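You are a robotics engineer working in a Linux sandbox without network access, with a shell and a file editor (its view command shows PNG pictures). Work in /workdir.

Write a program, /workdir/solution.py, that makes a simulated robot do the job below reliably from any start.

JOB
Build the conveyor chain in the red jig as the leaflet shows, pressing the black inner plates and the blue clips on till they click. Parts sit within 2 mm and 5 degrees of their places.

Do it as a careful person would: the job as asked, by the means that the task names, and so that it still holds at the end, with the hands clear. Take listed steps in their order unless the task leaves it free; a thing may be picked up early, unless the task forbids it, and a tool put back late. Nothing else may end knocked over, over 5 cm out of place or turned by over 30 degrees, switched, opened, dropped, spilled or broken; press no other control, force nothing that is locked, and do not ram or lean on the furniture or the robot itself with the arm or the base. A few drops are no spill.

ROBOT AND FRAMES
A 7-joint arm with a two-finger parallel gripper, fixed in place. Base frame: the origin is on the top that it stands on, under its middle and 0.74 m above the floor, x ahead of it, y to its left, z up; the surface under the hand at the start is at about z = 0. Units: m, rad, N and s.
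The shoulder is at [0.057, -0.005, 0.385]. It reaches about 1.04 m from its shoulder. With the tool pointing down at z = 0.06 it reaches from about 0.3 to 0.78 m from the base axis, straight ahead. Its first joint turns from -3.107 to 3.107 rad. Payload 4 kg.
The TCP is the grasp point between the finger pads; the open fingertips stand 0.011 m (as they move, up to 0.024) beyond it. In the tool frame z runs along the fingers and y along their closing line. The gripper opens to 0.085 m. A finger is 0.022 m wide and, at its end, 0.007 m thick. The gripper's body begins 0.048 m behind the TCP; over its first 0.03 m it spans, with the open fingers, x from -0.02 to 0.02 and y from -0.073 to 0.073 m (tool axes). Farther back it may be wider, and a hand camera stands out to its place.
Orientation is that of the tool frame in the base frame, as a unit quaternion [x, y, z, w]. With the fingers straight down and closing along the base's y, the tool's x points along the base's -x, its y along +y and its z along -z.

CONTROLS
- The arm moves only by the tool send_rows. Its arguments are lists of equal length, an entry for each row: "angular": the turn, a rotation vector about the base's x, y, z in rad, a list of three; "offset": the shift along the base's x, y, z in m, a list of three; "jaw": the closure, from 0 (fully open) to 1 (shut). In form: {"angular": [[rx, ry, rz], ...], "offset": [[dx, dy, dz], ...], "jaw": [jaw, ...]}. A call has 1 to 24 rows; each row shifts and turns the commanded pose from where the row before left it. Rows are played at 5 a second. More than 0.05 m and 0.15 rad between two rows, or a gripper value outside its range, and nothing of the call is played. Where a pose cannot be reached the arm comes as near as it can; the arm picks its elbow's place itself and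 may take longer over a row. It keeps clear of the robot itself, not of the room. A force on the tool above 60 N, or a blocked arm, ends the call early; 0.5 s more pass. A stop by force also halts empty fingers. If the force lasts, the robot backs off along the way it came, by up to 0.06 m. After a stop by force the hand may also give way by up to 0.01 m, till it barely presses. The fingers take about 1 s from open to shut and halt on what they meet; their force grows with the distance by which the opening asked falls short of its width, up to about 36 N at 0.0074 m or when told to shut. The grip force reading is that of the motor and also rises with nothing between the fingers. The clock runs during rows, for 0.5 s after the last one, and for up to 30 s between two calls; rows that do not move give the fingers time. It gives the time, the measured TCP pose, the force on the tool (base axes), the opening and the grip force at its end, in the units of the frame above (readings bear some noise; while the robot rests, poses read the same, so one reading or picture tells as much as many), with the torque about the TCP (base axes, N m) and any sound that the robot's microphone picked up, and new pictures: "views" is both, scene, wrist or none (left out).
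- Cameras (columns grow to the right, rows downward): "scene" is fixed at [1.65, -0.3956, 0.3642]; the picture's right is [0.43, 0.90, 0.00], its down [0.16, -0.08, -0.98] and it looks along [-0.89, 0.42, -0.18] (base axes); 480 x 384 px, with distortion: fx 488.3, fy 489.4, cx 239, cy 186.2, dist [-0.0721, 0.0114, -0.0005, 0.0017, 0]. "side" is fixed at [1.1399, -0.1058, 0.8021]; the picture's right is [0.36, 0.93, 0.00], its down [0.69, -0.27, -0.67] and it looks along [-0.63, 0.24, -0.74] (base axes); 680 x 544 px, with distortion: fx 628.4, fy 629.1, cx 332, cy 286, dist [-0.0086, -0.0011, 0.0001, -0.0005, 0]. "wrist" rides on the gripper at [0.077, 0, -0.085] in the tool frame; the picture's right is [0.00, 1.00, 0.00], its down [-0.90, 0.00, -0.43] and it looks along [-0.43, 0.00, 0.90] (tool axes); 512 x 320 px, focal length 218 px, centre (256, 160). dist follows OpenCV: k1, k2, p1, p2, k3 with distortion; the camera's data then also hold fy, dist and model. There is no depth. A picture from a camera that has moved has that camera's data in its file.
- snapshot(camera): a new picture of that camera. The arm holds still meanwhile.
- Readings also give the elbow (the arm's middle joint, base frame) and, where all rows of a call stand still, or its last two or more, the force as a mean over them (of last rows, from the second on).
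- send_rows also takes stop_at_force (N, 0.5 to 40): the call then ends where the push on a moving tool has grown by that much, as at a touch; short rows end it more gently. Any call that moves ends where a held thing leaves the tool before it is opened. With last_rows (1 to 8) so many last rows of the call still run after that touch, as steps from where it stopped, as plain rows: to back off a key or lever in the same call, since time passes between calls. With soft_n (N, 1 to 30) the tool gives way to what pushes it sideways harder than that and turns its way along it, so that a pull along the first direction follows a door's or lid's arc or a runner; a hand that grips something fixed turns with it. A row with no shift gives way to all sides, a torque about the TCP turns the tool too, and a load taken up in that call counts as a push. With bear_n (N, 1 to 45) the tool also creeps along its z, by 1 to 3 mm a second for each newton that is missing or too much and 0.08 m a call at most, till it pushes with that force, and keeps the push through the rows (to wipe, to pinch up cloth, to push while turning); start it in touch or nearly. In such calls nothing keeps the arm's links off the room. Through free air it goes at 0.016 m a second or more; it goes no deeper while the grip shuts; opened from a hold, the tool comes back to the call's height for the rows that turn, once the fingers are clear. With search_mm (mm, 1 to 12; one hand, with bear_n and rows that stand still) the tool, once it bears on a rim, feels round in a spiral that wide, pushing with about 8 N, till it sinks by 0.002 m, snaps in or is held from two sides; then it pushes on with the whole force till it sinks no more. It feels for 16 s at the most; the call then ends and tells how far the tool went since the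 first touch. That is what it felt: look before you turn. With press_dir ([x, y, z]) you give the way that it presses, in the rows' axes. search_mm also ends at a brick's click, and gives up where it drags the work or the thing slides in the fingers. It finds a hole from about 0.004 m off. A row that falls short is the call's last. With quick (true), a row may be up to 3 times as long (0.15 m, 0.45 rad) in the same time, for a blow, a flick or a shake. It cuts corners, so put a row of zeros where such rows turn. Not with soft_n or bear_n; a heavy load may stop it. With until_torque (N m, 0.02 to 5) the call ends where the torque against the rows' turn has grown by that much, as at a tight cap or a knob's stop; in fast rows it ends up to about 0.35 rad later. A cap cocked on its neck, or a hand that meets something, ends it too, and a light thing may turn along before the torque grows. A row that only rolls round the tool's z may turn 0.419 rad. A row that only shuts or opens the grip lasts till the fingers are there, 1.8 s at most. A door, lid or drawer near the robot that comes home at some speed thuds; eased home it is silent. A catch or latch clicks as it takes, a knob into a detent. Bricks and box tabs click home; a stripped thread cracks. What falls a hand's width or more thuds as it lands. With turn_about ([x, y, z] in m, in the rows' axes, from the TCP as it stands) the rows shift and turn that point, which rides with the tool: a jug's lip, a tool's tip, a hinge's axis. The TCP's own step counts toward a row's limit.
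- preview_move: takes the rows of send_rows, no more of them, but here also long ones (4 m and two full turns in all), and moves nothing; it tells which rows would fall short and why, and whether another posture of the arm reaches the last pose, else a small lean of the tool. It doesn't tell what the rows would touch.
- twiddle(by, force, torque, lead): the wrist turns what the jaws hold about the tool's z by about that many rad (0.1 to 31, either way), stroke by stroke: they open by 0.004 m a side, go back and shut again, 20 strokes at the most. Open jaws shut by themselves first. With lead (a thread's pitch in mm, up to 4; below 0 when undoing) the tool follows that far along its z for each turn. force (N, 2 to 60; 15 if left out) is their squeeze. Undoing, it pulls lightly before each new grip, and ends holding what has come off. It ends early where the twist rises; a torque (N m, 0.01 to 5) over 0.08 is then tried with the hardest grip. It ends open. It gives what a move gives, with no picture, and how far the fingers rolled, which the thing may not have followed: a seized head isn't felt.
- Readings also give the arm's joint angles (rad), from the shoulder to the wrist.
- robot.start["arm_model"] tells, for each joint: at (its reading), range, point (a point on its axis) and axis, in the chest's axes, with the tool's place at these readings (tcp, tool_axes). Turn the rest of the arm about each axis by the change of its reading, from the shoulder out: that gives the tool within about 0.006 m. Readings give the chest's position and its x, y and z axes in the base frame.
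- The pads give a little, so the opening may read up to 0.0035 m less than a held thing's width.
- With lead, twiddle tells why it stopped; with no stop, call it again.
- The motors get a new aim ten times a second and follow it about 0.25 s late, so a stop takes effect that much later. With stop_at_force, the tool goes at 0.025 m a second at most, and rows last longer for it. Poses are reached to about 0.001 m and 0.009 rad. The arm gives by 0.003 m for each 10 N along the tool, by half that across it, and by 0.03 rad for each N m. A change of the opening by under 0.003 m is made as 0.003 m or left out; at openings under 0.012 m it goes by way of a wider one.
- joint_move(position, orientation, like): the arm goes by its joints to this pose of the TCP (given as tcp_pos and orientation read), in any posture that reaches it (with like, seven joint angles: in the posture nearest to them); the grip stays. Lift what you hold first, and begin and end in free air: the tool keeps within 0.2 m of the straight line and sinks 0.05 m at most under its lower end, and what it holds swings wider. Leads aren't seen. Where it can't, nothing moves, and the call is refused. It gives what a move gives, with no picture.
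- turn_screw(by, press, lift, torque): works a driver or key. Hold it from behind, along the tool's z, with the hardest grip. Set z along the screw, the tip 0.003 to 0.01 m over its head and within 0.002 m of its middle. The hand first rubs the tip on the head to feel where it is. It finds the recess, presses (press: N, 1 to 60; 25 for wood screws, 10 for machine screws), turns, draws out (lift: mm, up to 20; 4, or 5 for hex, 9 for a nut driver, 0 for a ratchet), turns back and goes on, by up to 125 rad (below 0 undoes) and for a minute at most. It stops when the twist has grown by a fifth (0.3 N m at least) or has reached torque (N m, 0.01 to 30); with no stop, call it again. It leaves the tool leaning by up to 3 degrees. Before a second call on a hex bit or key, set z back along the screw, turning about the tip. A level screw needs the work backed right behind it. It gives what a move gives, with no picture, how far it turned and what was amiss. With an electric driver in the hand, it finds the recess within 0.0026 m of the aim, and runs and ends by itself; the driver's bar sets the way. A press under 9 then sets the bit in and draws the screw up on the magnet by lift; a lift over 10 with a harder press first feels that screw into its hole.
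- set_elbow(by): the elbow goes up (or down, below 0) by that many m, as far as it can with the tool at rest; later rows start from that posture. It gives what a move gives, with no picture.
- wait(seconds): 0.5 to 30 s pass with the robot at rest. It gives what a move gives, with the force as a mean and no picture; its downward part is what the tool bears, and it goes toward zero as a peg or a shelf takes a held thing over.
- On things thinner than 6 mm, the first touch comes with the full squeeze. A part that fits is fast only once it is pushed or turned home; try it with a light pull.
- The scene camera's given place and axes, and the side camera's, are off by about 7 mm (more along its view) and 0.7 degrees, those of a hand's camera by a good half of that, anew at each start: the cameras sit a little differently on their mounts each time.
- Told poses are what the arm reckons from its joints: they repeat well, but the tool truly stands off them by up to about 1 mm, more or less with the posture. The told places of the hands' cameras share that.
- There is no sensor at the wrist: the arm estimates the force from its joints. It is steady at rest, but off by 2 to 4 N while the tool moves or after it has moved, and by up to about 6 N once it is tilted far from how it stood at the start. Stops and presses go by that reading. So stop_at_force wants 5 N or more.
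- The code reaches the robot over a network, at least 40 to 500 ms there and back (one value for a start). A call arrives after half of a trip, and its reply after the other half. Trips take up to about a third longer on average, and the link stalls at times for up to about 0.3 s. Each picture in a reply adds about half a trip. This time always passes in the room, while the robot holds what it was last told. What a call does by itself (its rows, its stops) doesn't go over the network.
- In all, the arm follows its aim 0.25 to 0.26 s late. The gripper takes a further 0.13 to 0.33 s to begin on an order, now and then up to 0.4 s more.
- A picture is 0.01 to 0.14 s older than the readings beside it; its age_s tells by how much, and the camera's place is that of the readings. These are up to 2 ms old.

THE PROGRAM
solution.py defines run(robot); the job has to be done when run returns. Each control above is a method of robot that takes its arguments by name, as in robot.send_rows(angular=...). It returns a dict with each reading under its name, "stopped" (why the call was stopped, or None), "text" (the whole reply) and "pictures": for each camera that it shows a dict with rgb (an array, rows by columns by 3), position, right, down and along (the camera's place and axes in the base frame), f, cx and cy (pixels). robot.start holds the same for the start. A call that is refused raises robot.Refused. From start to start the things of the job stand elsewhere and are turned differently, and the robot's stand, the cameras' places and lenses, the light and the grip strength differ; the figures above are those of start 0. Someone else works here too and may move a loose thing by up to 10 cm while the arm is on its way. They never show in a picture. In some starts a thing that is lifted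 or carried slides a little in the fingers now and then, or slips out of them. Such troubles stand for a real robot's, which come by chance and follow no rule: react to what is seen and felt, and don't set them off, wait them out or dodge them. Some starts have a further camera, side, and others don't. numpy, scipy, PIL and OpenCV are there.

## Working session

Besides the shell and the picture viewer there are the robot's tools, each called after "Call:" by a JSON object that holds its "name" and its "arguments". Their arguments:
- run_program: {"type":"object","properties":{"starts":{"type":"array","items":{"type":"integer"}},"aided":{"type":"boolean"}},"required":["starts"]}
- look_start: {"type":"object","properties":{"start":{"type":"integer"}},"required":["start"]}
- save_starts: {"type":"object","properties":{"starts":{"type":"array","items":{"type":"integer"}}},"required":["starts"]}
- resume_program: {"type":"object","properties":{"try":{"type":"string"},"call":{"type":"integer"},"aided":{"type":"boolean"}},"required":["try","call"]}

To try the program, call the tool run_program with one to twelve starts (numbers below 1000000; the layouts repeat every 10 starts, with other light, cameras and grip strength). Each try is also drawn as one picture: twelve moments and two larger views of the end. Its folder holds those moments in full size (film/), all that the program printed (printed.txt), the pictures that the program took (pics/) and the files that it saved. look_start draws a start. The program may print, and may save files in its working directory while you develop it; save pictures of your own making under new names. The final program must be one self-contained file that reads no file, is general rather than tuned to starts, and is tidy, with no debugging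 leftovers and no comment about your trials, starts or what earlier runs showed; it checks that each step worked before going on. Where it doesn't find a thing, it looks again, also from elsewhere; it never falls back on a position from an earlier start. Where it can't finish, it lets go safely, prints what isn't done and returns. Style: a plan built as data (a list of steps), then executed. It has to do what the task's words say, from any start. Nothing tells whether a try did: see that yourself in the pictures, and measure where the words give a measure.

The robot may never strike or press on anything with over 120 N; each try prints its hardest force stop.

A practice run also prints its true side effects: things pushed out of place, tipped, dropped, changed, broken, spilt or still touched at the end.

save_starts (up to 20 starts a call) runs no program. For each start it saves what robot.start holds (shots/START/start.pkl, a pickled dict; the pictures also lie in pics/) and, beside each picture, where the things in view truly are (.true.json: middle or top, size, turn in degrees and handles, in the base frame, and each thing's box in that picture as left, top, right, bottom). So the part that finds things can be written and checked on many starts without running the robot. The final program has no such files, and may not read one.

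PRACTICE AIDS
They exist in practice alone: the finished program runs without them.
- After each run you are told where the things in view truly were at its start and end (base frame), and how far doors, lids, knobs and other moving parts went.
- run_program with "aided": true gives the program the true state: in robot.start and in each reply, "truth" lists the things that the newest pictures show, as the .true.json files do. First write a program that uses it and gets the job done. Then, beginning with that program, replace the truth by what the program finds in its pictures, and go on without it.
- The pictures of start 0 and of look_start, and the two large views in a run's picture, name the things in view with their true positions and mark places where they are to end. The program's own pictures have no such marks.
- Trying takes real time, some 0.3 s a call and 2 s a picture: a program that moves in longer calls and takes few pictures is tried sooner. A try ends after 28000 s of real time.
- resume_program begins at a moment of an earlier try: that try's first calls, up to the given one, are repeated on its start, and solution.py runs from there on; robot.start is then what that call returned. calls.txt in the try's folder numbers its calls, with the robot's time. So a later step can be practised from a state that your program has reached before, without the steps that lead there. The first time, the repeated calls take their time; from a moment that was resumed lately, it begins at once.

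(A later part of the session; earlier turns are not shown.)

```bash
cd /workdir; ls; ls src; wc -l src/*; cat build.sh
```

```text
__pycache__
build.sh
core.py
dev.py
devlog.py
dims.py
dims2.py
geo.py
mont.py
pics
runs
shots
solution.py
src
start0
tail_dev.py
tail_drop.py
tail_survey.py
tmp
xlib.py
a_geometry.py
b_arm.py
c_vision.py
d_things.py
e_bench.py
f_builder.py
  118 src/a_geometry.py
  204 src/b_arm.py
  240 src/c_vision.py
  315 src/d_things.py
  228 src/e_bench.py
  356 src/f_builder.py
 1461 total
#!/bin/sh
# dev: build core.py from src/*.py, and solution.py = core + optional tail
cd /workdir; cat src/[a-z]_*.py > core.py; cat core.py $1 > solution.py
```

```bash
cd /workdir; cat src/a_geometry.py src/b_arm.py
```

```text
"""Builds the conveyor chain in the red jig.

The wrist camera surveys the bench and is calibrated on the empty jig. The plan is a list of
steps, one for each part and each press. A part is found, gripped, measured in the fingers
against the jig, let down by touch and checked in a picture; a press has to be heard to snap.

Poses are 4 x 4 matrices in the base frame; lengths are in m, angles in rad, forces in N.
"""
from collections import namedtuple
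from contextlib import suppress
from dataclasses import dataclass
from itertools import product

import cv2
import numpy as np
from scipy.optimize import least_squares
from scipy.spatial.transform import Rotation

inv = np.linalg.inv


class Failure(Exception):
    """An action did not have the effect that it should have."""


# ---------------------------------------------------------------------------- frames

def shift(x=0.0, y=0.0, z=0.0):
    x, y, z = np.broadcast_arrays(x, y, z)
    pose = np.tile(np.eye(4), x.shape + (1, 1))
    pose[..., :3, 3] = np.stack([x, y, z], -1)
    return pose


def turn(axis, angle):
    i, j = {"x": (1, 2), "y": (2, 0), "z": (0, 1)}[axis]
    pose = np.tile(np.eye(4), np.shape(angle) + (1, 1))
    pose[..., i, i] = pose[..., j, j] = np.cos(angle)
    pose[..., j, i] = np.sin(angle)
    pose[..., i, j] = -np.sin(angle)
    return pose


def flat(x, y, yaw, z=0.0):
    """The pose of something that lies level."""
    return shift(x, y, z) @ turn("z", yaw)


def hand(yaw, pitch):
    """Fingers down, the camera on the side that yaw points to; pitch swings the fingers that way."""
    return turn("z", yaw) @ turn("x", np.pi) @ turn("y", pitch)


def nudge(step):
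    """The pose made of three shifts and a rotation vector."""
    pose = shift(*step[:3])
    pose[:3, :3] = Rotation.from_rotvec(step[3:6]).as_matrix()
    return pose


def offset(pose):
    """The inverse of nudge."""
    return np.r_[pose[:3, 3], Rotation.from_matrix(pose[:3, :3]).as_rotvec()]


def carry(pose, points):
    """Points given in the frame of a pose (or of each of many), in the frame around it."""
    return points @ np.swapaxes(pose[..., :3, :3], -1, -2) + pose[..., None, :3, 3]


def place_of(pose):
    return pose[..., :3, 3]


def yaw_of(pose):
    return np.arctan2(-pose[..., 0, 1], pose[..., 1, 1])


def apart(a, b):
    """The level distance between two poses."""
    return np.linalg.norm(a[..., :2, 3] - b[..., :2, 3], axis=-1)


def wrap(angle, period=2 * np.pi):
    return (angle + period / 2) % period - period / 2


def ramp(value, zero, one):
    return np.clip((value - zero) / (one - zero), 0.0, 1.0)


def grid(*axes):
    """All combinations of the values on the axes, as one flat array for each axis."""
    return [a.ravel() for a in np.meshgrid(*axes, indexing="ij")]


class Box:
    """An obstacle, given by its extent along the axes of a pose."""

    def __init__(self, x, y, z, pose=np.eye(4)):
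        low, high = np.array([x, y, z], float).T
        self.half = (high - low) / 2
        middle = pose @ shift(*(high + low) / 2)
        self.into = inv(middle)
        self.top = middle[2, 3] + np.abs(middle[2, :3]) @ self.half

    def distance(self, points):
        beyond = np.abs(points @ self.into[:3, :3].T + self.into[:3, 3]) - self.half
        return np.linalg.norm(np.maximum(beyond, 0), axis=-1)

    def hides(self, eye, points):
        """Whether the lines from the eye to the points run through the box."""
        start = self.into[:3, :3] @ eye + self.into[:3, 3]
        along = (points - eye) @ self.into[:3, :3].T + 1e-12
        a, b = (-self.half - start) / along, (self.half - start) / along
        return np.maximum(np.minimum(a, b).max(-1), 0) < np.minimum(np.maximum(a, b).min(-1), 1)


# ---------------------------------------------------------------------------- the robot

SHOULDER = np.array([0.06, 0.0, 0.385])
UPPER_ARM, FOREARM, WRIST_TO_TCP = 0.4208, 0.3143, 0.3095
JOINT_LOW = np.array([-3.05, -2.19, -3.05, 0.04, -3.05, -2.04, -3.05])
JOINT_HIGH = np.array([1.8, 2.19, 3.05, 2.53, 3.05, 2.04, 3.05])    # the post bounds the first
OPEN = 0.0852
GIVE = 0.0005                                               # how far the arm yields for each newton
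LENS = np.array([0.077, 0.0, -0.0855])                      # the camera in the tool frame
GAZE = np.array([-0.3, 0.0, 0.954])                         # its line of sight past the fingers
STAND = [
    Box((-0.085, 0.123), (-0.133, 0.213), (0.07, 0.10)),    # the shelf that bears the arm
    Box((-0.10, 0.10), (-0.10, 0.10), (0.0, 0.07)),         # its foot
    Box((0.01, 0.11), (-0.05, 0.05), (0.10, 0.44)),         # the arm's first link
    Box((-0.09, -0.015), (0.135, 0.205), (0.10, 1.2)),      # the post on the shelf
]


def fingertip(gap):
    """How far the fingertips stand beyond the TCP at an opening."""
    return np.sqrt(0.05715 ** 2 - (gap / 2 - 0.0057) ** 2) - 0.033


def hand_balls(gap):
    """The fingers and the rest of the hand, each as balls (x, y, z, radius) in the tool frame."""
    tip, half = fingertip(gap), gap / 2
    fingers, body = [], []
    for side, x in product((-1, 1), (-0.007, 0.0, 0.007)):
        fingers += [(x, side * (half + r), tip - back, r)
                    for back, r in ((0.004, 0.004), (0.012, 0.004), (0.021, 0.005), (0.033, 0.008))]
    for side in (-1, 1):
        body += [(0, side * (half + 0.012), tip - 0.054, 0.019),
                 (0, side * (0.044 + 0.094 * gap), -0.07, 0.022), (0, side * 0.02, -0.07, 0.022),
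                 (0.078, side * 0.014, -0.095, 0.022), (0.06, side * 0.022, -0.15, 0.028),
                 (-0.036, side * 0.012, -0.09, 0.024), (-0.036, side * 0.012, -0.115, 0.024)]
    body += [(0.045, 0, -0.10, 0.022)] + [(0, 0, -z, 0.048) for z in np.arange(0.12, 0.33, 0.04)]
    return np.array(fingers), np.array(body)


def clearance(poses, balls, boxes):
    """For each pose of the tool, the least distance between the balls and the boxes."""
    centres = carry(poses, balls[:, :3])
    return np.min([(box.distance(centres) - balls[:, 3]).min(-1) for box in boxes], axis=0)


def strain(joints):
    """Grows as the joints come near their limits, and is endless beyond them."""
    room = np.minimum(joints - JOINT_LOW, JOINT_HIGH - joints)
    wanted = np.array([0.3, 0.3, 0.3, 0.35, 1.2, 0.4, 1.2])
    cost = (np.maximum(1 - room / wanted, 0) ** 2).sum(-1) * 4
    return np.where((room > 0.07).all(-1), cost, np.inf)


def postures(poses):
    """For each pose of the tool, the easiest joint angles and their cost (endless out of reach)."""
    swivel, flip = grid(np.linspace(-0.6, 0.6, 7), (1.0, -1.0))
    poses = poses[..., None, :, :]
    reach = place_of(poses) - WRIST_TO_TCP * poses[..., :3, 2] - SHOULDER
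    span = np.linalg.norm(reach, axis=-1, keepdims=True)
    out = reach / span
    up = np.array([0, 0, 1.0]) - out * out[..., 2:]
    up /= np.linalg.norm(up, axis=-1, keepdims=True)
    ahead = np.clip((span ** 2 + UPPER_ARM ** 2 - FOREARM ** 2) / (2 * span), -UPPER_ARM, UPPER_ARM)
    aside = np.cos(swivel)[:, None] * up + np.sin(swivel)[:, None] * np.cross(up, out)
    elbow = ahead * out + np.sqrt(UPPER_ARM ** 2 - ahead ** 2) * aside
    q1 = np.arctan2(elbow[..., 1], elbow[..., 0])
    q2 = np.arccos(np.clip(elbow[..., 2] / UPPER_ARM, -1, 1))
    frame = turn("z", q1) @ turn("y", q2)
    forearm = np.einsum("...ji,...j->...i", frame[..., :3, :3], reach - elbow)
    q3 = -np.arctan2(forearm[..., 1], forearm[..., 0])
    q4 = np.arctan2(np.hypot(forearm[..., 0], forearm[..., 1]), forearm[..., 2])
    frame = frame @ turn("z", -q3) @ turn("y", q4)
    wrist = np.swapaxes(frame, -1, -2) @ poses @ turn("z", np.pi)
    q5 = -np.arctan2(flip * wrist[..., 1, 2], flip * wrist[..., 0, 2])
    q6 = flip * np.arccos(np.clip(wrist[..., 2, 2], -1, 1))
    q7 = -np.arctan2(flip * wrist[..., 2, 1], -flip * wrist[..., 2, 0])
    joints = np.stack([q1, q2, q3, q4, q5, q6, q7], -1)
    cost = strain(joints) + swivel ** 2 + 0.1 * q5 ** 2 + 0.05 * q7 ** 2
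    best = cost.argmin(-1)[..., None]
    return np.take_along_axis(joints, best[..., None], -2)[..., 0, :], cost.min(-1)


def bearing(poses):
    """The direction in which poses lie from the shoulder."""
    return np.arctan2(poses[..., 1, 3] - SHOULDER[1], poses[..., 0, 3] - SHOULDER[0])


def heading(poses):
    """The yaw of the hand, within half a turn of its bearing so that the wrist never winds up."""
    return bearing(poses) + wrap(yaw_of(poses @ turn("x", np.pi)) - bearing(poses))


def line(start, end, step=0.03):
    """Poses along a straight move, a row apart."""
    first, last = heading(start), heading(end)
    leans = turn("z", -first) @ start, turn("z", -last) @ end
    tilt = Rotation.from_matrix(leans[1][:3, :3] @ leans[0][:3, :3].T).as_rotvec()
    way = place_of(end) - place_of(start)
    count = max(1, np.linalg.norm(way) / step, np.hypot(last - first, np.linalg.norm(tilt)) / 0.12)
    share = np.linspace(0, 1, int(np.ceil(count)) + 1)[1:]
    poses = turn("z", first + share * (last - first))
    poses[:, :3, :3] @= Rotation.from_rotvec(share[:, None] * tilt).as_matrix() @ leans[0][:3, :3]
    poses[:, :3, 3] = place_of(start) + share[:, None] * way
    return poses


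def lines(corners):
    return np.concatenate([line(a, b) for a, b in zip(corners, corners[1:])])


class Arm:
    """Sends poses to the robot as rows, and keeps track of the pose that it has been told."""

    def __init__(self, robot):
        self.robot = robot
        self.reply = robot.start
        self.aim = self.pose
        self.opening = OPEN
        self.snaps = 0

    @property
    def pose(self):
        pose = shift(*self.reply["tcp_pos"])
        pose[:3, :3] = Rotation.from_quat(self.reply["orientation"]).as_matrix()
        return pose

    @property
    def gap(self):
        return self.reply["finger_gap"]

    @property
    def joints(self):
        return np.array(self.reply["joint angles"])

    def rows(self, poses):
        before = np.concatenate([self.aim[None], poses[:-1]])
        turns = Rotation.from_matrix(poses[:, :3, :3] @ np.swapaxes(before[:, :3, :3], 1, 2))
        return dict(angular=turns.as_rotvec().round(6).tolist(),
                    offset=(place_of(poses) - place_of(before)).round(6).tolist(),
                    jaw=[float(ramp(self.opening, OPEN, 0.0002))] * len(poses))

    def send(self, poses, **options):
        self.reply = self.robot.send_rows(**self.rows(poses), **options)
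        self.aim = self.pose if self.reply["stopped"] else poses[-1]
        self.snaps += "snap" in str(self.reply.get("heard"))

    def follow(self, poses, rest=1, views="none"):
        """Moves through free air. Anything that ends the move early is a failure."""
        poses = np.concatenate([poses] + [poses[-1:]] * rest)
        for first in range(0, len(poses), 24):
            self.send(poses[first:first + 24], views=views if first + 24 >= len(poses) else "none")
            miss = offset(inv(self.aim) @ self.pose)
            if self.reply["stopped"] or np.abs(miss[:3]).max() > 0.008 or np.abs(miss[3:]).max() > 0.05:
                self.aim = self.pose
                raise Failure(self.reply["stopped"] or "the arm fell short of its aim")
        scatter = np.array([0.0005] * 3 + [0.003] * 3)      # what goes beyond this is drift of the aim
        self.aim = self.aim @ nudge(miss - np.clip(miss / 2, -scatter, scatter))

    def move(self, pose, step=0.03, **options):
        self.follow(line(self.aim, pose, step), **options)

    def feel(self, pose, force):
        """Moves straight toward a pose until the tool touches something. Tells whether it did."""
        start, way = self.aim, place_of(pose) - place_of(self.aim)
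        length = np.linalg.norm(way)
        self.send(line(start, pose, max(0.003, length / 23)), stop_at_force=force)
        if self.reply["stopped"]:
            self.aim = shift(*way * (way @ (place_of(self.pose) - place_of(start))) / length ** 2) @ start
        return bool(self.reply["stopped"])

    def feel_round(self, force, radius):
        """Bears down and feels round in a spiral for a hole."""
        self.send(np.array([self.aim] * 2), bear_n=force, search_mm=1000 * radius, press_dir=[0, 0, -1])
        if not self.reply["stopped"]:
            self.aim = shift(z=-force * GIVE) @ self.pose

    def set_fingers(self, opening):
        self.opening = min(opening, OPEN)
        self.send(np.array([self.aim] * 3))

    def swing(self, pose, joints=None):
        """Goes to a pose by the joints: to the given ones, or else to the easiest."""
        with suppress(self.robot.Refused):
            self.reply = self.robot.joint_move(
                position=place_of(pose).tolist(),
                orientation=Rotation.from_matrix(pose[:3, :3]).as_quat().tolist(),
                like=(postures(pose)[0] if joints is None else joints).tolist())
            self.aim = self.pose if self.reply["stopped"] else pose

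    def ease(self, tolerance):
        """Brings a drifted elbow back to its easiest place, in steps so small that the tool stays put."""
        now, easiest = self.joints, postures(self.aim)[0]
        if abs(easiest[2] - now[2]) > tolerance and easiest[5] * now[5] > 0.02:
            for joints in np.linspace(now, easiest, int(np.abs(easiest - now).max() / 0.3) + 2)[1:]:
                self.swing(self.aim, joints)

    def travel(self, path):
        """Follows a long path. Near the post, the elbow is kept from drifting toward it."""
        near_post = postures(path)[0][:, 0].max() > 1.2
        for piece in np.array_split(path, len(path) // 6 + 1 if near_post else 1):
            self.ease(0.2 if near_post else 0.6)
            self.follow(piece, rest=2)
```

```bash
cd /workdir; cat src/c_vision.py
```

```text
# ---------------------------------------------------------------------------- pictures

ALWAYS, FACING, AVERTED = 0, 1, -1


def camera_pose(picture):
    axes = np.stack([picture["right"], picture["down"], picture["along"]], 1)
    pose = shift(*picture["position"])
    pose[:3, :3] = Rotation.from_matrix(axes).as_matrix()
    return pose


def sample(image, pixels):
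    """The values of an image at sub-pixel places; zero outside of it."""
    places = np.clip(pixels, -5, 5000).reshape(-1, 2).astype(np.float32)
    padded = np.resize(places, (len(places) // 1024 + 1, 1024, 2))
    values = cv2.remap(image, padded, None, cv2.INTER_LINEAR).reshape((-1,) + image.shape[2:])
    return values[:len(places)].reshape(pixels.shape[:-1] + image.shape[2:])


class View:
    """A picture of the wrist camera, with its colours judged against the green of the table."""

    def __init__(self, picture, tool, gap, green=None):
        self.told = self.pose = camera_pose(picture)
        self.tool, self.gap = tool, gap
        self.focal = picture["f"]
        self.centre = np.array([picture["cx"], picture["cy"]]) - 0.5
        smooth = cv2.GaussianBlur(picture["rgb"].astype(np.float32), (0, 0), 0.6)
        logs = np.log(smooth + 6)
        tones = np.dstack([logs.mean(2), logs[..., 0] - logs[..., 1], logs[..., 2] - logs[..., 1]])
        lit = tones[tones[..., 0] > 3.7]
        if green is None:
            green = np.median(lit[lit[:, 1] < np.percentile(lit[:, 1], 20)], axis=0)
        table = lit[(np.abs(lit - green)[:, 1:] < 0.07).all(1)]
        self.green = np.median(table, axis=0) if len(table) > 5000 else green
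        self.image = picture["rgb"].astype(np.float32) / np.exp(self.green[0])
        self.colours = self.classify(*np.moveaxis(tones - self.green, 2, 0), ramp(smooth[..., 1], 225, 245))
        self.clear = np.ones(tones.shape[:2], np.float32)

    @staticmethod
    def classify(light, red, blue, glare):
        table = ramp(np.hypot(red, blue), 0.16, 0.09)
        weight = cv2.GaussianBlur(table, (0, 0), 12) + 0.01
        light = light - cv2.GaussianBlur(table * light, (0, 0), 12) / weight
        grey = (1 - table) * ramp(red, 0.48, 0.38) * ramp(blue, -0.16, -0.08) * ramp(blue, 0.5, 0.35)
        warm = ramp(blue, -0.1, -0.2)
        yellow = warm * ramp(red + blue, 0.11, 0.04)
        wood = (warm - yellow) * ramp(red, 0.75, 0.62)
        return dict(table=table, other=1 - table, ground=np.maximum(table, wood), wood=wood, grey=grey,
                    black=grey * ramp(light, 0.3, 0.15), white=grey * ramp(light, 0.05, 0.3),
                    dim=ramp(light, 0.4, 0.1), yellow=np.maximum(yellow, glare), blue=ramp(blue, 0.3, 0.45),
                    red=ramp(red, 0.5, 0.75) * ramp(blue, -0.3, -0.15))

    @property
    def eye(self):
        return place_of(self.pose)

    def pixels(self, points):
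        """Where points of the camera's own frame show."""
        return self.centre + self.focal * points[..., :2] / np.maximum(points[..., 2:], 1e-3)

    def rays(self, pixels):
        return np.c_[(pixels - self.centre) / self.focal, np.ones(len(pixels))] @ self.pose[:3, :3].T

    def on_level(self, pixels, z):
        """The points at a height that show at these pixels."""
        rays = self.rays(pixels)
        return self.eye + rays * (self.eye[2] - z) / np.maximum(-rays[:, 2:], 1e-3)

    def screen(self, boxes, margin=0.004):
        """Marks what the boxes and the hand itself hide."""
        tip, boxes = fingertip(self.gap) + margin, list(boxes)
        boxes.append(Box((-0.02, 0.018), (-0.08, 0.08), (-0.07, -0.05), self.tool))
        for side in (self.tool, self.tool @ turn("z", np.pi)):
            inner, wide = self.gap / 2 - margin, 0.011 + margin
            boxes.append(Box((-wide, wide), (inner, inner + 0.014 + 2 * margin), (-0.05, tip), side))
            boxes.append(Box((-0.02, 0.02), (inner + 0.008, 0.08), (-0.05, tip - 0.044), side))
        height, width = self.clear.shape
        rows, columns = grid(np.arange(0.5, height, 2), np.arange(0.5, width, 2))
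        ends = self.on_level(np.c_[columns, rows], 0.0)
        hidden = np.any([box.hides(self.eye, ends) for box in boxes], axis=0)
        self.clear = cv2.resize(np.float32(~hidden).reshape(height // 2, -1), (width, height))

    def sees(self, points):
        return sample(self.clear, self.pixels(carry(inv(self.pose), points))) > 0.99


def match(views, pattern, poses):
    """How well a pattern of (colour, points) is met at each pose, and how much of it is in sight."""
    score, sight = 1.0, 1.0
    for colour, points in pattern:
        found, seen = 0.0, 0.0
        for view in views:
            pixels = view.pixels(carry(np.float32(inv(view.pose) @ poses), np.float32(points)))
            clear = sample(view.clear, pixels)
            found = found + (sample(view.colours[colour], pixels) * clear).mean(-1)
            seen = seen + clear.mean(-1)
        score, sight = score * found / (seen + 0.02), np.minimum(sight, seen)
    return score, sight


def best_match(views, pattern, poses, step, rounds=3):
    """The best of some level poses, improved in ever finer steps (m, rad), and its score."""
    if not len(poses):
        return None, 0.0
    for scale in 0.5 ** np.arange(rounds + 1):
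        score, sight = match(views, pattern, poses)
        score = score * ramp(sight, 0.3, 0.7)
        best = poses[score.argmax()]
        around = (-1, -0.5, 0, 0.5, 1)
        x, y, yaw = grid(around, around, around)
        poses = best @ flat(x * step[0] * scale, y * step[0] * scale, yaw * step[1] * scale)
    return best, score.max()


def likeness(views, skin, hull, poses):
    """How well a body explains the pictures at each pose, whichever way up that has it.

    skin has, for each colour, rows of a point and its normal (zero: shows from all sides). Just
    outside of the hull's points, the first colour is expected to end.
    """
    found, seen, around = 0.0, 0.0, 0.0
    directions = circle(1.0, count=16)[:, :2]
    for view in views:
        frames = np.float32(inv(view.pose) @ poses)
        distance = np.linalg.norm(place_of(frames), axis=1, keepdims=True)
        to_eye = -np.einsum("nij,ni->nj", frames[:, :3, :3], place_of(frames)) / distance
        for colour, rows in skin:
            pixels = view.pixels(carry(frames, np.float32(rows[:, :3])))
            facing = np.where(rows[:, 3:].any(1), ramp(to_eye @ rows[:, 3:].T, 0.1, 0.6), 1.0)
            weight = facing * sample(view.clear, pixels)
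            found = found + (weight * sample(view.colours[colour], pixels)).sum(1)
            seen = seen + (0.9 * weight + 0.1 * facing).sum(1)
        pixels = view.pixels(carry(frames, np.float32(hull)))
        pixels = np.take_along_axis(pixels, (pixels @ directions.T).argmax(1)[..., None], 1)
        pixels = pixels + directions * 0.0015 * view.focal / distance[..., None]
        around = around + sample(view.colours[skin[0][0]] * view.clear, pixels).mean(1) / len(views)
    return (found / seen) ** 2 * (1 - around)


def distinct(poses, scores, count):
    """The best poses that differ in their places or in their upward axes."""
    poses = poses[np.argsort(-scores)]
    marks = np.c_[place_of(poses) / 0.015, poses[:, :3, 2]].round() + 0.0
    return poses[np.sort(np.unique(marks, axis=0, return_index=True)[1])[:count]]


def climb(merit, poses, spread, rounds=10):
    """Improves each of some poses by ever smaller random steps."""
    random = np.random.default_rng(0)
    for scale in np.geomspace(1, 0.15, rounds):
        steps = random.normal(size=(30, 6)) * spread * scale
        tries = poses[:, None] @ np.array([np.eye(4)] + [nudge(step) for step in steps])
        scores = merit(tries.reshape(-1, 4, 4)).reshape(len(poses), -1)
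        poses = tries[np.arange(len(poses)), scores.argmax(1)]
    return poses


def spots(view, colour, z, spacing):
    """Poses on the table, about a spacing apart, over which a picture has a colour at a height."""
    rows, columns = np.nonzero(view.colours[colour] * view.clear > 0.5)
    points = view.on_level(np.c_[columns, rows], z)
    points = points[np.linalg.norm(points - view.eye, axis=1) < 2.2 * view.eye[2]]
    cells = np.unique(np.round(points[:, 0] / spacing) + 1j * np.round(points[:, 1] / spacing))
    return shift(cells.real * spacing, cells.imag * spacing)


def edge_offsets(image, pixels, normals, window):
    """How far along its normal the nearest clear edge lies from each pixel, and its strength."""
    steps = np.arange(-2 * window - 1, 2 * window + 1.1, 0.5)
    across = pixels[:, None] + steps[:, None] * normals[:, None]
    along = normals[:, None, ::-1] * (1, -1)
    profile = np.atleast_3d(np.mean([sample(image, across + k * along) for k in (-0.8, 0, 0.8)], axis=0))
    slope = np.linalg.norm(profile[:, 3:] + profile[:, 2:-1] - profile[:, 1:-2] - profile[:, :-3], axis=2) / 2
    steps = steps[2:-3] + 0.25
    left, middle, right = slope[:, :-2], slope[:, 1:-1], slope[:, 2:]
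    merit = ((middle >= left) & (middle > right)) * np.sqrt(middle) * np.exp(-0.5 * (steps / window) ** 2)
    at = np.arange(len(pixels)), merit.argmax(1)
    between = 0.25 * (left[at] - right[at]) / np.minimum(left[at] - 2 * middle[at] + right[at], -1e-6)
    return steps[at[1]] + np.clip(between, -0.5, 0.5), middle[at] * (merit[at] > 0)


def edge_misses(view, edges, poses, window, colour):
    """For each point of a model that shows at poses[0]: how far it lies from an edge of the picture,
    how far the other poses take it that way, and how clear that edge is."""
    frames, normals = inv(view.pose) @ poses, np.c_[edges[:, 3:5], np.zeros(len(edges))]
    to_eye = place_of(inv(frames[0])) - edges[:, :3]
    pixels = view.pixels(carry(frames, edges[:, :3]))
    ahead = view.pixels(carry(frames[0], edges[:, :3] + 1e-4 * np.cross((0, 0, 1), normals)))
    shown = ((to_eye * normals).sum(1) * to_eye[:, 2] * edges[:, 5] >= 0) & (sample(view.clear, pixels[0]) > 0.99)
    pixels, across = pixels[:, shown], (ahead - pixels[0])[shown, ::-1] * (1, -1)
    across /= np.linalg.norm(across, axis=1, keepdims=True) + 1e-12
    miss, strength = edge_offsets(view.image if colour is None else view.colours[colour], pixels[0], across, window)
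    return miss, ((pixels[1:] - pixels[0]) * across).sum(2).T, ramp(strength, 0.03, 0.15)


def fit_edges(views, edges, pose, spread, windows=(3, 2, 1.5, 1, 1), colour=None, first=None):
    """Fits a model's edges to some pictures, or to the patches of one colour in them.

    edges has a row (x, y, z, normal x, normal y, when it shows) for each point of a rim. The pose
    is expected to be right within a spread (three shifts, three turns); the fit begins at first,
    if given. Returns the fitted pose and the share of its points that lie on an edge.
    """
    spread = np.maximum(spread, 1e-6)
    state = np.zeros(6) if first is None else offset(inv(pose) @ first) / spread
    for window in windows:
        poses = pose @ np.array([nudge((state + 0.01 * e) * spread) for e in np.eye(7, 6, -1)])
        miss, moves, trust = map(np.concatenate, zip(*[edge_misses(v, edges, poses, window, colour) for v in views]))
        if len(miss) < 8:
            return pose, 0.0
        slopes, change = moves / 0.01, np.zeros(6)
        for slack in (2.0, 1.0, 0.6, 0.4, 0.4):
            weight = trust / (1 + ((slopes @ change - miss) / (slack * window)) ** 2) / (0.8 * window) ** 2
            change = np.linalg.solve(slopes.T @ (weight[:, None] * slopes) + np.eye(6),
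                                     slopes.T @ (weight * miss) - state)
        state = state + change
    on_edge = (np.abs(slopes @ change - miss) < 0.8) * trust
    return pose @ nudge(state * spread), on_edge.sum() / (len(on_edge) + 5 * len(views))


def calibrate(views, fits, points):
    """From a level thing as fitted in pictures from many sides: its pose, and the camera's true
    pose in its told frame."""
    start = flat(*place_of(fits[0])[:2], yaw_of(fits[0]))
    spread = np.r_[0.01, 0.01, 0.05, 0.0003, [0.004] * 3, [0.008] * 3, [0.0004] * 3 * len(views)]
    shown = [points[view.sees(carry(fit, points))] for view, fit in zip(views, fits)]
    found = [view.pixels(carry(inv(view.pose) @ fit, p)) for view, fit, p in zip(views, fits, shown)]

    def misses(state):
        x = state * spread
        poses = [inv(view.told @ nudge(x[4:10])) @ shift(*slack) @ start @ flat(*x[:4])
                 for view, slack in zip(views, x[10:].reshape(-1, 3))]
        return np.concatenate([state] + [(view.pixels(carry(pose, p)) - pixels).ravel() / 1.5
                                         for view, pose, p, pixels in zip(views, poses, shown, found)])

    x = least_squares(misses, np.zeros(len(spread)), diff_step=1e-3).x * spread
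    return start @ flat(*x[:4]), nudge(x[4:10])
```

```bash
cd /workdir; cat src/d_things.py
```

```text
# ---------------------------------------------------------------------------- the things

def circle(radius, x=0.0, count=20):
    """An outline as rows of (x, y, normal x, normal y)."""
    angle = (np.arange(count) + 0.5) * 2 * np.pi / count
    normal = np.c_[np.cos(angle), np.sin(angle)]
    return np.c_[radius * normal + (x, 0), normal]


def rectangle(long, wide, x=0.0, step=0.004):
    sides = []
    for sign in (-1, 1):
        sides += [(x + a, sign * wide, 0, sign) for a in np.arange(0.003 - long, long - 0.002, step)]
        sides += [(x + sign * long, a, sign, 0) for a in np.arange(0.003 - wide, wide - 0.002, step / 2)]
    return np.array(sides)


def stadium(radius, count=28):
    ends = circle(radius, count=count)
    ends[:, 0] += PITCH / 2 * np.sign(ends[:, 2])
    along = np.linspace(-0.022, 0.022, count // 3)
    return np.r_[ends, [(x, side * radius, 0, side) for x in along for side in (-1, 1)]]


def pair(radius, count=20):
    return np.r_[circle(radius, -PITCH / 2, count), circle(radius, PITCH / 2, count)]


def hollow(outline):
    return outline * (1, 1, -1, -1)


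def at_height(outline, z):
    return np.c_[outline[:, :2], np.full(len(outline), z)]


def rim(outline, z, when=ALWAYS):
    return np.c_[at_height(outline, z), outline[:, 2:], np.full(len(outline), when)]


def wall(outline, low, high):
    """The edges of an upright wall that stand out against what is behind it."""
    return np.r_[rim(outline, low, FACING), rim(outline, high, AVERTED)]


def patch(xs, ys, z):
    x, y = grid(xs, ys)
    return np.c_[x, y, np.full(len(x), z)]


PITCH = 0.05
JIG_TOP, STEEL_TOP, CHAIN_TOP = 0.012, 0.0168, 0.052
JIG_OUTLINE = wall(rectangle(0.155, 0.03), 0.0, JIG_TOP)
JIG_EDGES = np.r_[JIG_OUTLINE, rim(rectangle(0.1423, 0.022), STEEL_TOP, AVERTED)]
POCKET_EDGES = np.concatenate([rim(hollow(rectangle(0.0385, 0.0137, x)), STEEL_TOP, AVERTED)
                               for x in (-PITCH, PITCH)])
JIG_SOLIDS = (
    [((-0.155, 0.155), (-0.03, 0.03), (0, JIG_TOP))]
    + [((-0.1423, 0.1423), y, (0, STEEL_TOP)) for y in ((-0.022, -0.0137), (0.0137, 0.022))]
    + [(x, (-0.022, 0.022), (0, STEEL_TOP)) for x in ((-0.1423, -0.0885), (-0.0115, 0.0115), (0.0885, 0.1423))]
    + [((x - 0.004, x + 0.004), (-0.004, 0.004), (0, 0.029)) for x in (-0.125, 0.125)]
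)
JIG_PATTERN = [
    ("red", at_height(rectangle(0.149, 0.0265, step=0.016), JIG_TOP)),
    ("red", patch((-0.08, -0.05, -0.02, 0.02, 0.05, 0.08), (-0.006, 0.006), JIG_TOP)),
    ("grey", patch((-0.135, -0.115, -0.097, 0.0, 0.097, 0.115, 0.135), (-0.012, 0.012), STEEL_TOP)),
    ("table", at_height(rectangle(0.167, 0.042, step=0.025), 0.006)),
]

CARD_SLOPE = turn("x", np.radians(60))
CARD_PATTERN = [
    ("other", carry(CARD_SLOPE, patch(np.linspace(-0.2, 0.2, 9), (0.008, 0.06, 0.15), 0))),
    ("other", carry(CARD_SLOPE, patch((-0.2, 0.2), np.linspace(0.01, 0.15, 6), 0))),
    ("table", patch(np.linspace(-0.2, 0.2, 9), (-0.008,), 0)),
    ("table", carry(CARD_SLOPE, patch((-0.224, 0.224), np.linspace(0.01, 0.15, 6), 0))),
]

BOARD_HALF, BOARD_TOP, RAIL_TOP = 0.1, 0.006, 0.018
RAIL = (-0.0355, 0.0355), (-0.0085, 0.0085), (BOARD_TOP - RAIL_TOP, 0)     # as it lies under its plate
BOARD_PATTERN = [
    ("other", at_height(rectangle(0.094, 0.094, step=0.03), BOARD_TOP)),
    ("wood", patch(np.linspace(-0.085, 0.085, 6), np.linspace(-0.085, 0.085, 6), BOARD_TOP)),
    ("table", at_height(rectangle(0.107, 0.107, step=0.03), 0.003)),
]

# A grip: the place along the part, the turn of the closing line from across the part (None: any),
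# the width between the pads, the height of the fingertips over the part's underside, and a cost.
Grip = namedtuple("Grip", "x closing width tips cost")
LENGTHWISE = np.pi / 2


@dataclass(eq=False)
class Kind:
    """A kind of part. Its frame has x along it and z up from the middle of its underside."""
    name: str
    long: float         # half of its length and width
    wide: float
    high: float
    seat: float         # the height of its underside in the jig, before any press
    play: float         # this near its seat, it is surely on its posts
    pattern: list       # its colours from above, its colours from all sides, and its edges
    skin: list
    edges: np.ndarray
    grips: list
    post: float = 0.0   # the radius of a link's two posts

    def surroundings(self, colour):
        """The pattern of the part standing free on something of a colour."""
        outline = circle(0.021, count=12) if self.long == self.wide else stadium(self.wide + 0.005, 12)
        return self.pattern + [(colour, at_height(outline, min(self.high / 2, 0.004)))]


def plate_face(radius, z):
    return np.r_[patch((-0.013, 0.0, 0.013), (-0.6 * radius, 0.0, 0.6 * radius), z),
                 patch((-PITCH / 2, PITCH / 2), (-0.8 * radius, 0.8 * radius), z),
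                 patch((-PITCH / 2 - 0.8 * radius, PITCH / 2 + 0.8 * radius), (0.0,), z)]


def facing(points, normals=(0, 0, 0)):
    return np.c_[points, np.broadcast_to(normals, points.shape)]


def plate_skin(radius, z):
    return facing(np.r_[at_height(stadium(radius - 0.0015, 16), z), patch((-0.012, 0.0, 0.012), (-0.003, 0.003), z)])


def link(name, colour, post, high, seat, play, top_edges):
    pattern = [(colour, plate_face(0.0125, 0.004)), ("other", at_height(pair(0.8 * post, 6), high))]
    posts = np.concatenate([at_height(pair(0.7 * post, 4), z) for z in (0.6 * high, high - 0.002)])
    skin = [(colour, plate_skin(0.0125, 0.002)), ("other", facing(posts))]
    edges = np.r_[wall(stadium(0.0125), 0, 0.004), top_edges]
    grips = [Grip(0.0, LENGTHWISE, PITCH + 2 * post, 0.007, 0.0)]
    grips += [Grip(x, None, 2 * post, 0.007, 1.0) for x in (-PITCH / 2, PITCH / 2)]
    return Kind(name, 0.0375, 0.0125, high, seat, play, pattern, skin, edges, grips, post)


def roller(radius, high, seat, play):
    pattern = [("white", at_height(circle(0.0095, count=10), high)), ("dim", at_height(circle(0.003, count=5), high))]
    ring, bore, side = circle(0.0097, count=12), circle(0.004, count=6), circle(radius - 0.0007, count=14)
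    ends = ((0.0, (0, 0, -1)), (high, (0, 0, 1)))
    skin = [("white", np.concatenate([facing(at_height(ring, z), normal) for z, normal in ends])),
            ("dim", np.concatenate([facing(at_height(bore, z), normal) for z, normal in ends])),
            ("grey", np.concatenate([facing(at_height(side, z), at_height(side[:, 2:], 0)) for z in (0.001, high - 0.001)]))]
    edges = np.r_[wall(circle(radius, count=36), 0, high), rim(hollow(circle(0.0078, count=28)), high)]
    return Kind("roller", radius, radius, high, seat, play, pattern, skin, edges, [Grip(0.0, None, 2 * radius, 0.003, 0.0)])


def plate(name, colour, radius, hole, high, seat, play):
    edges = np.r_[wall(stadium(radius), 0, high), wall(hollow(pair(hole, 14)), 0, high)]
    overhangs = PITCH / 2 + radius > RAIL[0][1]     # if not, the fingertips have to stay above the rail's ends
    grips = [Grip(0.0, 0.0, 2 * radius, -high, 0.0),
             Grip(0.0, LENGTHWISE, PITCH + 2 * radius, *((-0.0045, 8.0) if overhangs else (0.0003, 25.0)))]
    return Kind(name, PITCH / 2 + radius, radius, high, seat, play, [(colour, plate_face(radius, high))],
                [(colour, plate_skin(radius, high / 2))], edges, grips)


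PIN_LINK = link("pin link", "yellow", 0.0045, 0.04, JIG_TOP, 0.002, rim(pair(0.0045, 12), 0.0385, AVERTED))
BUSH_LINK = link("bush link", "black", 0.0075, 0.024, 0.016, 0.008,
                 np.r_[rim(pair(0.0073), 0.0238, AVERTED), rim(hollow(pair(0.0048, 14)), 0.024)])
ROLLER = roller(0.0115, 0.016, 0.02, 0.008)
INNER_PLATE = plate("inner plate", "black", 0.0125, 0.0076, 0.004, 0.0375, 0.0016)
OUTER_PLATE = plate("outer plate", "yellow", 0.0125, 0.0047, 0.004, 0.0403, 0.006)
CLIP = plate("clip", "blue", 0.0095, 0.0047, 0.002, 0.0467, 0.0016)
LOOSE_KINDS, BOARD_KINDS = (PIN_LINK, BUSH_LINK, ROLLER), (INNER_PLATE, OUTER_PLATE, CLIP)


@dataclass(eq=False)
class Part:
    kind: Kind
    pose: np.ndarray

    @property
    def level(self):
        return self.pose[2, 2] > 0.997

    @property
    def centre(self):
        return place_of(self.pose @ shift(z=self.kind.high / 2))

    @property
    def box(self):
        kind = self.kind
        return Box((-kind.long, kind.long), (-kind.wide, kind.wide), (0, kind.high), self.pose)

    @property
    def boxes(self):
        """Its shape more closely: a link is a plate and two posts."""
        kind, around = self.kind, (-self.kind.post, self.kind.post)
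        if not kind.post:
            return [self.box]
        posts = [Box(around, around, (0, kind.high), self.pose @ shift(x)) for x in (-PITCH / 2, PITCH / 2)]
        return [Box((-kind.long, kind.long), (-kind.wide, kind.wide), (0, 0.004), self.pose)] + posts

    @property
    def balls(self):
        outline = rectangle(self.kind.long - 0.002, self.kind.wide - 0.002, step=0.02)
        points = carry(self.pose, np.r_[at_height(outline, 0.002), at_height(outline, self.kind.high - 0.002)])
        return np.c_[points, np.full(len(points), 0.002)]


def spun(poses, yaws):
    return (poses[:, None] @ turn("z", yaws)).reshape(-1, 4, 4)


def find_jig(view):
    """The pose of the empty jig, or None."""
    poses = spots(view, "grey", STEEL_TOP, 0.008)
    poses = poses[match([view], [("red", at_height(circle(0.027), JIG_TOP))], poses)[0] > 0.15]
    pose, score = best_match([view], JIG_PATTERN, spun(poses, np.arange(0, np.pi, 0.06)), (0.008, 0.06))
    return pose if score > 0.2 else None


def fit_empty_jig(view, pose):
    """The jig's pose as one picture has it, even if the camera isn't yet calibrated; or None."""
    spread = (0.01, 0.01, 0.008, 0.012, 0.012, 0.03)
    rough, _ = fit_edges([view], JIG_OUTLINE, pose, spread, (12, 8, 5, 3), "table")
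    pose, share = fit_edges([view], np.r_[JIG_EDGES, POCKET_EDGES], pose, spread, (2, 1.5, 1, 1), first=rough)
    return pose if share > 0.8 else None


def find_card(views, jig):
    """The pose of the lower edge of the leaflet, which stands beside the jig; or None."""
    side, x, y, yaw = grid((0, np.pi), np.arange(-0.24, 0.25, 0.02), np.arange(0.13, 0.42, 0.015),
                           np.arange(-0.48, 0.5, 0.08))
    pose, score = best_match(views, CARD_PATTERN, jig @ turn("z", side) @ flat(x, y, yaw), (0.02, 0.08))
    return pose if score > 0.5 else None


def find_board(views):
    """The pose of the wooden board that the plates lie on, or None."""
    poses = np.concatenate([spots(view, "wood", BOARD_TOP, 0.01) for view in views])
    poses = poses[match(views, [("table", at_height(circle(0.15), 0))], poses)[0] > 0.4]
    pose, score = best_match(views, BOARD_PATTERN, spun(poses, np.arange(0, np.pi / 2, 0.08)), (0.01, 0.08))
    return pose if score > 0.35 else None


def find_parts(view, kind, z, ground, allowed):
    """The parts of a kind that a picture shows standing at a height, each with its merit."""
    pattern = kind.surroundings(ground)
    colour, face = pattern[0]
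    poses = shift(z=z) @ spots(view, "other" if kind is ROLLER else colour, z + face[0, 2], 0.003)
    poses = poses[allowed(place_of(poses))]
    ring = [(ground, at_height(circle(kind.wide + 0.012, count=12), face[0, 2]))]
    poses = poses[match([view], ring, poses)[0] > 0.25]
    poses = spun(poses, np.zeros(1) if kind is ROLLER else np.arange(0, np.pi, 0.2))
    score, sight = match([view], pattern, poses)
    likely = (score > 0.3) & (sight > 0.5)
    poses, score, found = poses[likely], score[likely], []
    while len(poses):
        rough, value = best_match([view], pattern, poses[[score.argmax()]], (0.003, 0.2), rounds=2)
        spread = (0.003, 0.003, 0.0005, 0, 0, 0.1 * (kind is not ROLLER))
        pose, share = fit_edges([view], kind.edges, rough, spread, (2, 1.5, 1, 1))
        if value > 0.42 and share > 0.45 and match([view], pattern, pose)[1] > 0.75:
            found.append((value * share * np.sqrt(kind.long), Part(kind, pose)))
        others = apart(poses, rough) > kind.long + 0.005
        others[score.argmax()] = False
        poses, score = poses[others], score[others]
    return found


def confirm(view, part, spread, needed):
    """A part as a picture has it, near where it is expected; or None if too little of it is there."""
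    kind = part.kind
    pose, share = fit_edges([view], kind.edges, part.pose, np.multiply(spread, (1, 1, 1, 1, 1, kind is not ROLLER)))
    return Part(kind, pose) if share * np.sqrt(match([view], kind.pattern[:1], pose)[0]) > needed else None


def find_fallen(views, kind, middle, reach, solids, likely=()):
    """The ways in which a part may lie, within reach (x, y) of a pose and clear of some boxes, or at
    one of some likely poses: a list of (score, part), the best first."""
    colour, face = kind.skin[0][0], kind.skin[0][1][:, :3]
    origin = shift(z=-face[:, 2].mean())

    def free(points):
        return np.min([box.distance(points) for box in solids], axis=0) > 0

    def merit(poses):
        points = carry(poses, face[::3] + (0, 0, origin[2, 3])) + (0, 0, 0.002)
        sound = (free(points) * ramp(points[..., 2], -0.003, 0.002)).mean(1)
        return likeness(views, kind.skin, kind.edges[::3, :3], poses @ origin) * sound ** 3

    points = carry(middle, np.stack(grid(*[np.arange(-r, r, 0.004) for r in reach], np.arange(0.002, 0.06, 0.004)), 1))
    found, seen = 0.0, 0.0
    for view in views:
        pixels = view.pixels(carry(inv(view.pose), points))
        found, seen = found + sample(view.colours[colour] * view.clear, pixels), seen + sample(view.clear, pixels)
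    points = points[found > np.maximum(0.6 * seen, 1.5)]
    points, poses = points[free(points)], np.reshape(likely, (-1, 4, 4))
    if len(points):
        random = np.random.default_rng(0)
        tries = shift(*random.choice(points, 60000).T)
        tries[20000:, :3, :3] = Rotation.random(40000, 0).as_matrix()
        tries = tries @ turn("z", random.uniform(0, 2 * np.pi, len(tries)))
        score, sight = match(views, [(colour, face[::2])], tries @ origin)
        tries = tries[np.argsort(-score * ramp(sight, 0, 2))[:6000]]
        tries = climb(merit, distinct(tries, merit(tries), 80), np.array([0.004] * 3 + [0.3] * 3))
        poses = np.concatenate([poses, distinct(tries, merit(tries), 16) @ origin])
    fits = [fit_edges(views, kind.edges, pose, [0.002] * 3 + [0.1] * 3) for pose in poses]
    scored = [(share * merit(pose[None] @ inv(origin))[0] ** 0.3, settled(kind, pose)) for pose, share in fits]
    return sorted(scored, key=lambda entry: -entry[0])


def settled(kind, pose):
    """A part at a fitted pose: as upright as its symmetry allows, and level if it is nearly so."""
    middle = shift(z=kind.high / 2)
    pose = pose @ middle
    if pose[2, 2] < 0 and not kind.post:
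        pose = pose @ turn("x", np.pi)
    if kind is ROLLER:
        pose = pose @ turn("z", np.arctan2(pose[2, 1], pose[2, 0]))
    if pose[2, 2] > 0.997:
        pose = flat(*place_of(pose)[:2], yaw_of(pose), pose[2, 3])
    return Part(kind, pose @ inv(middle))
```

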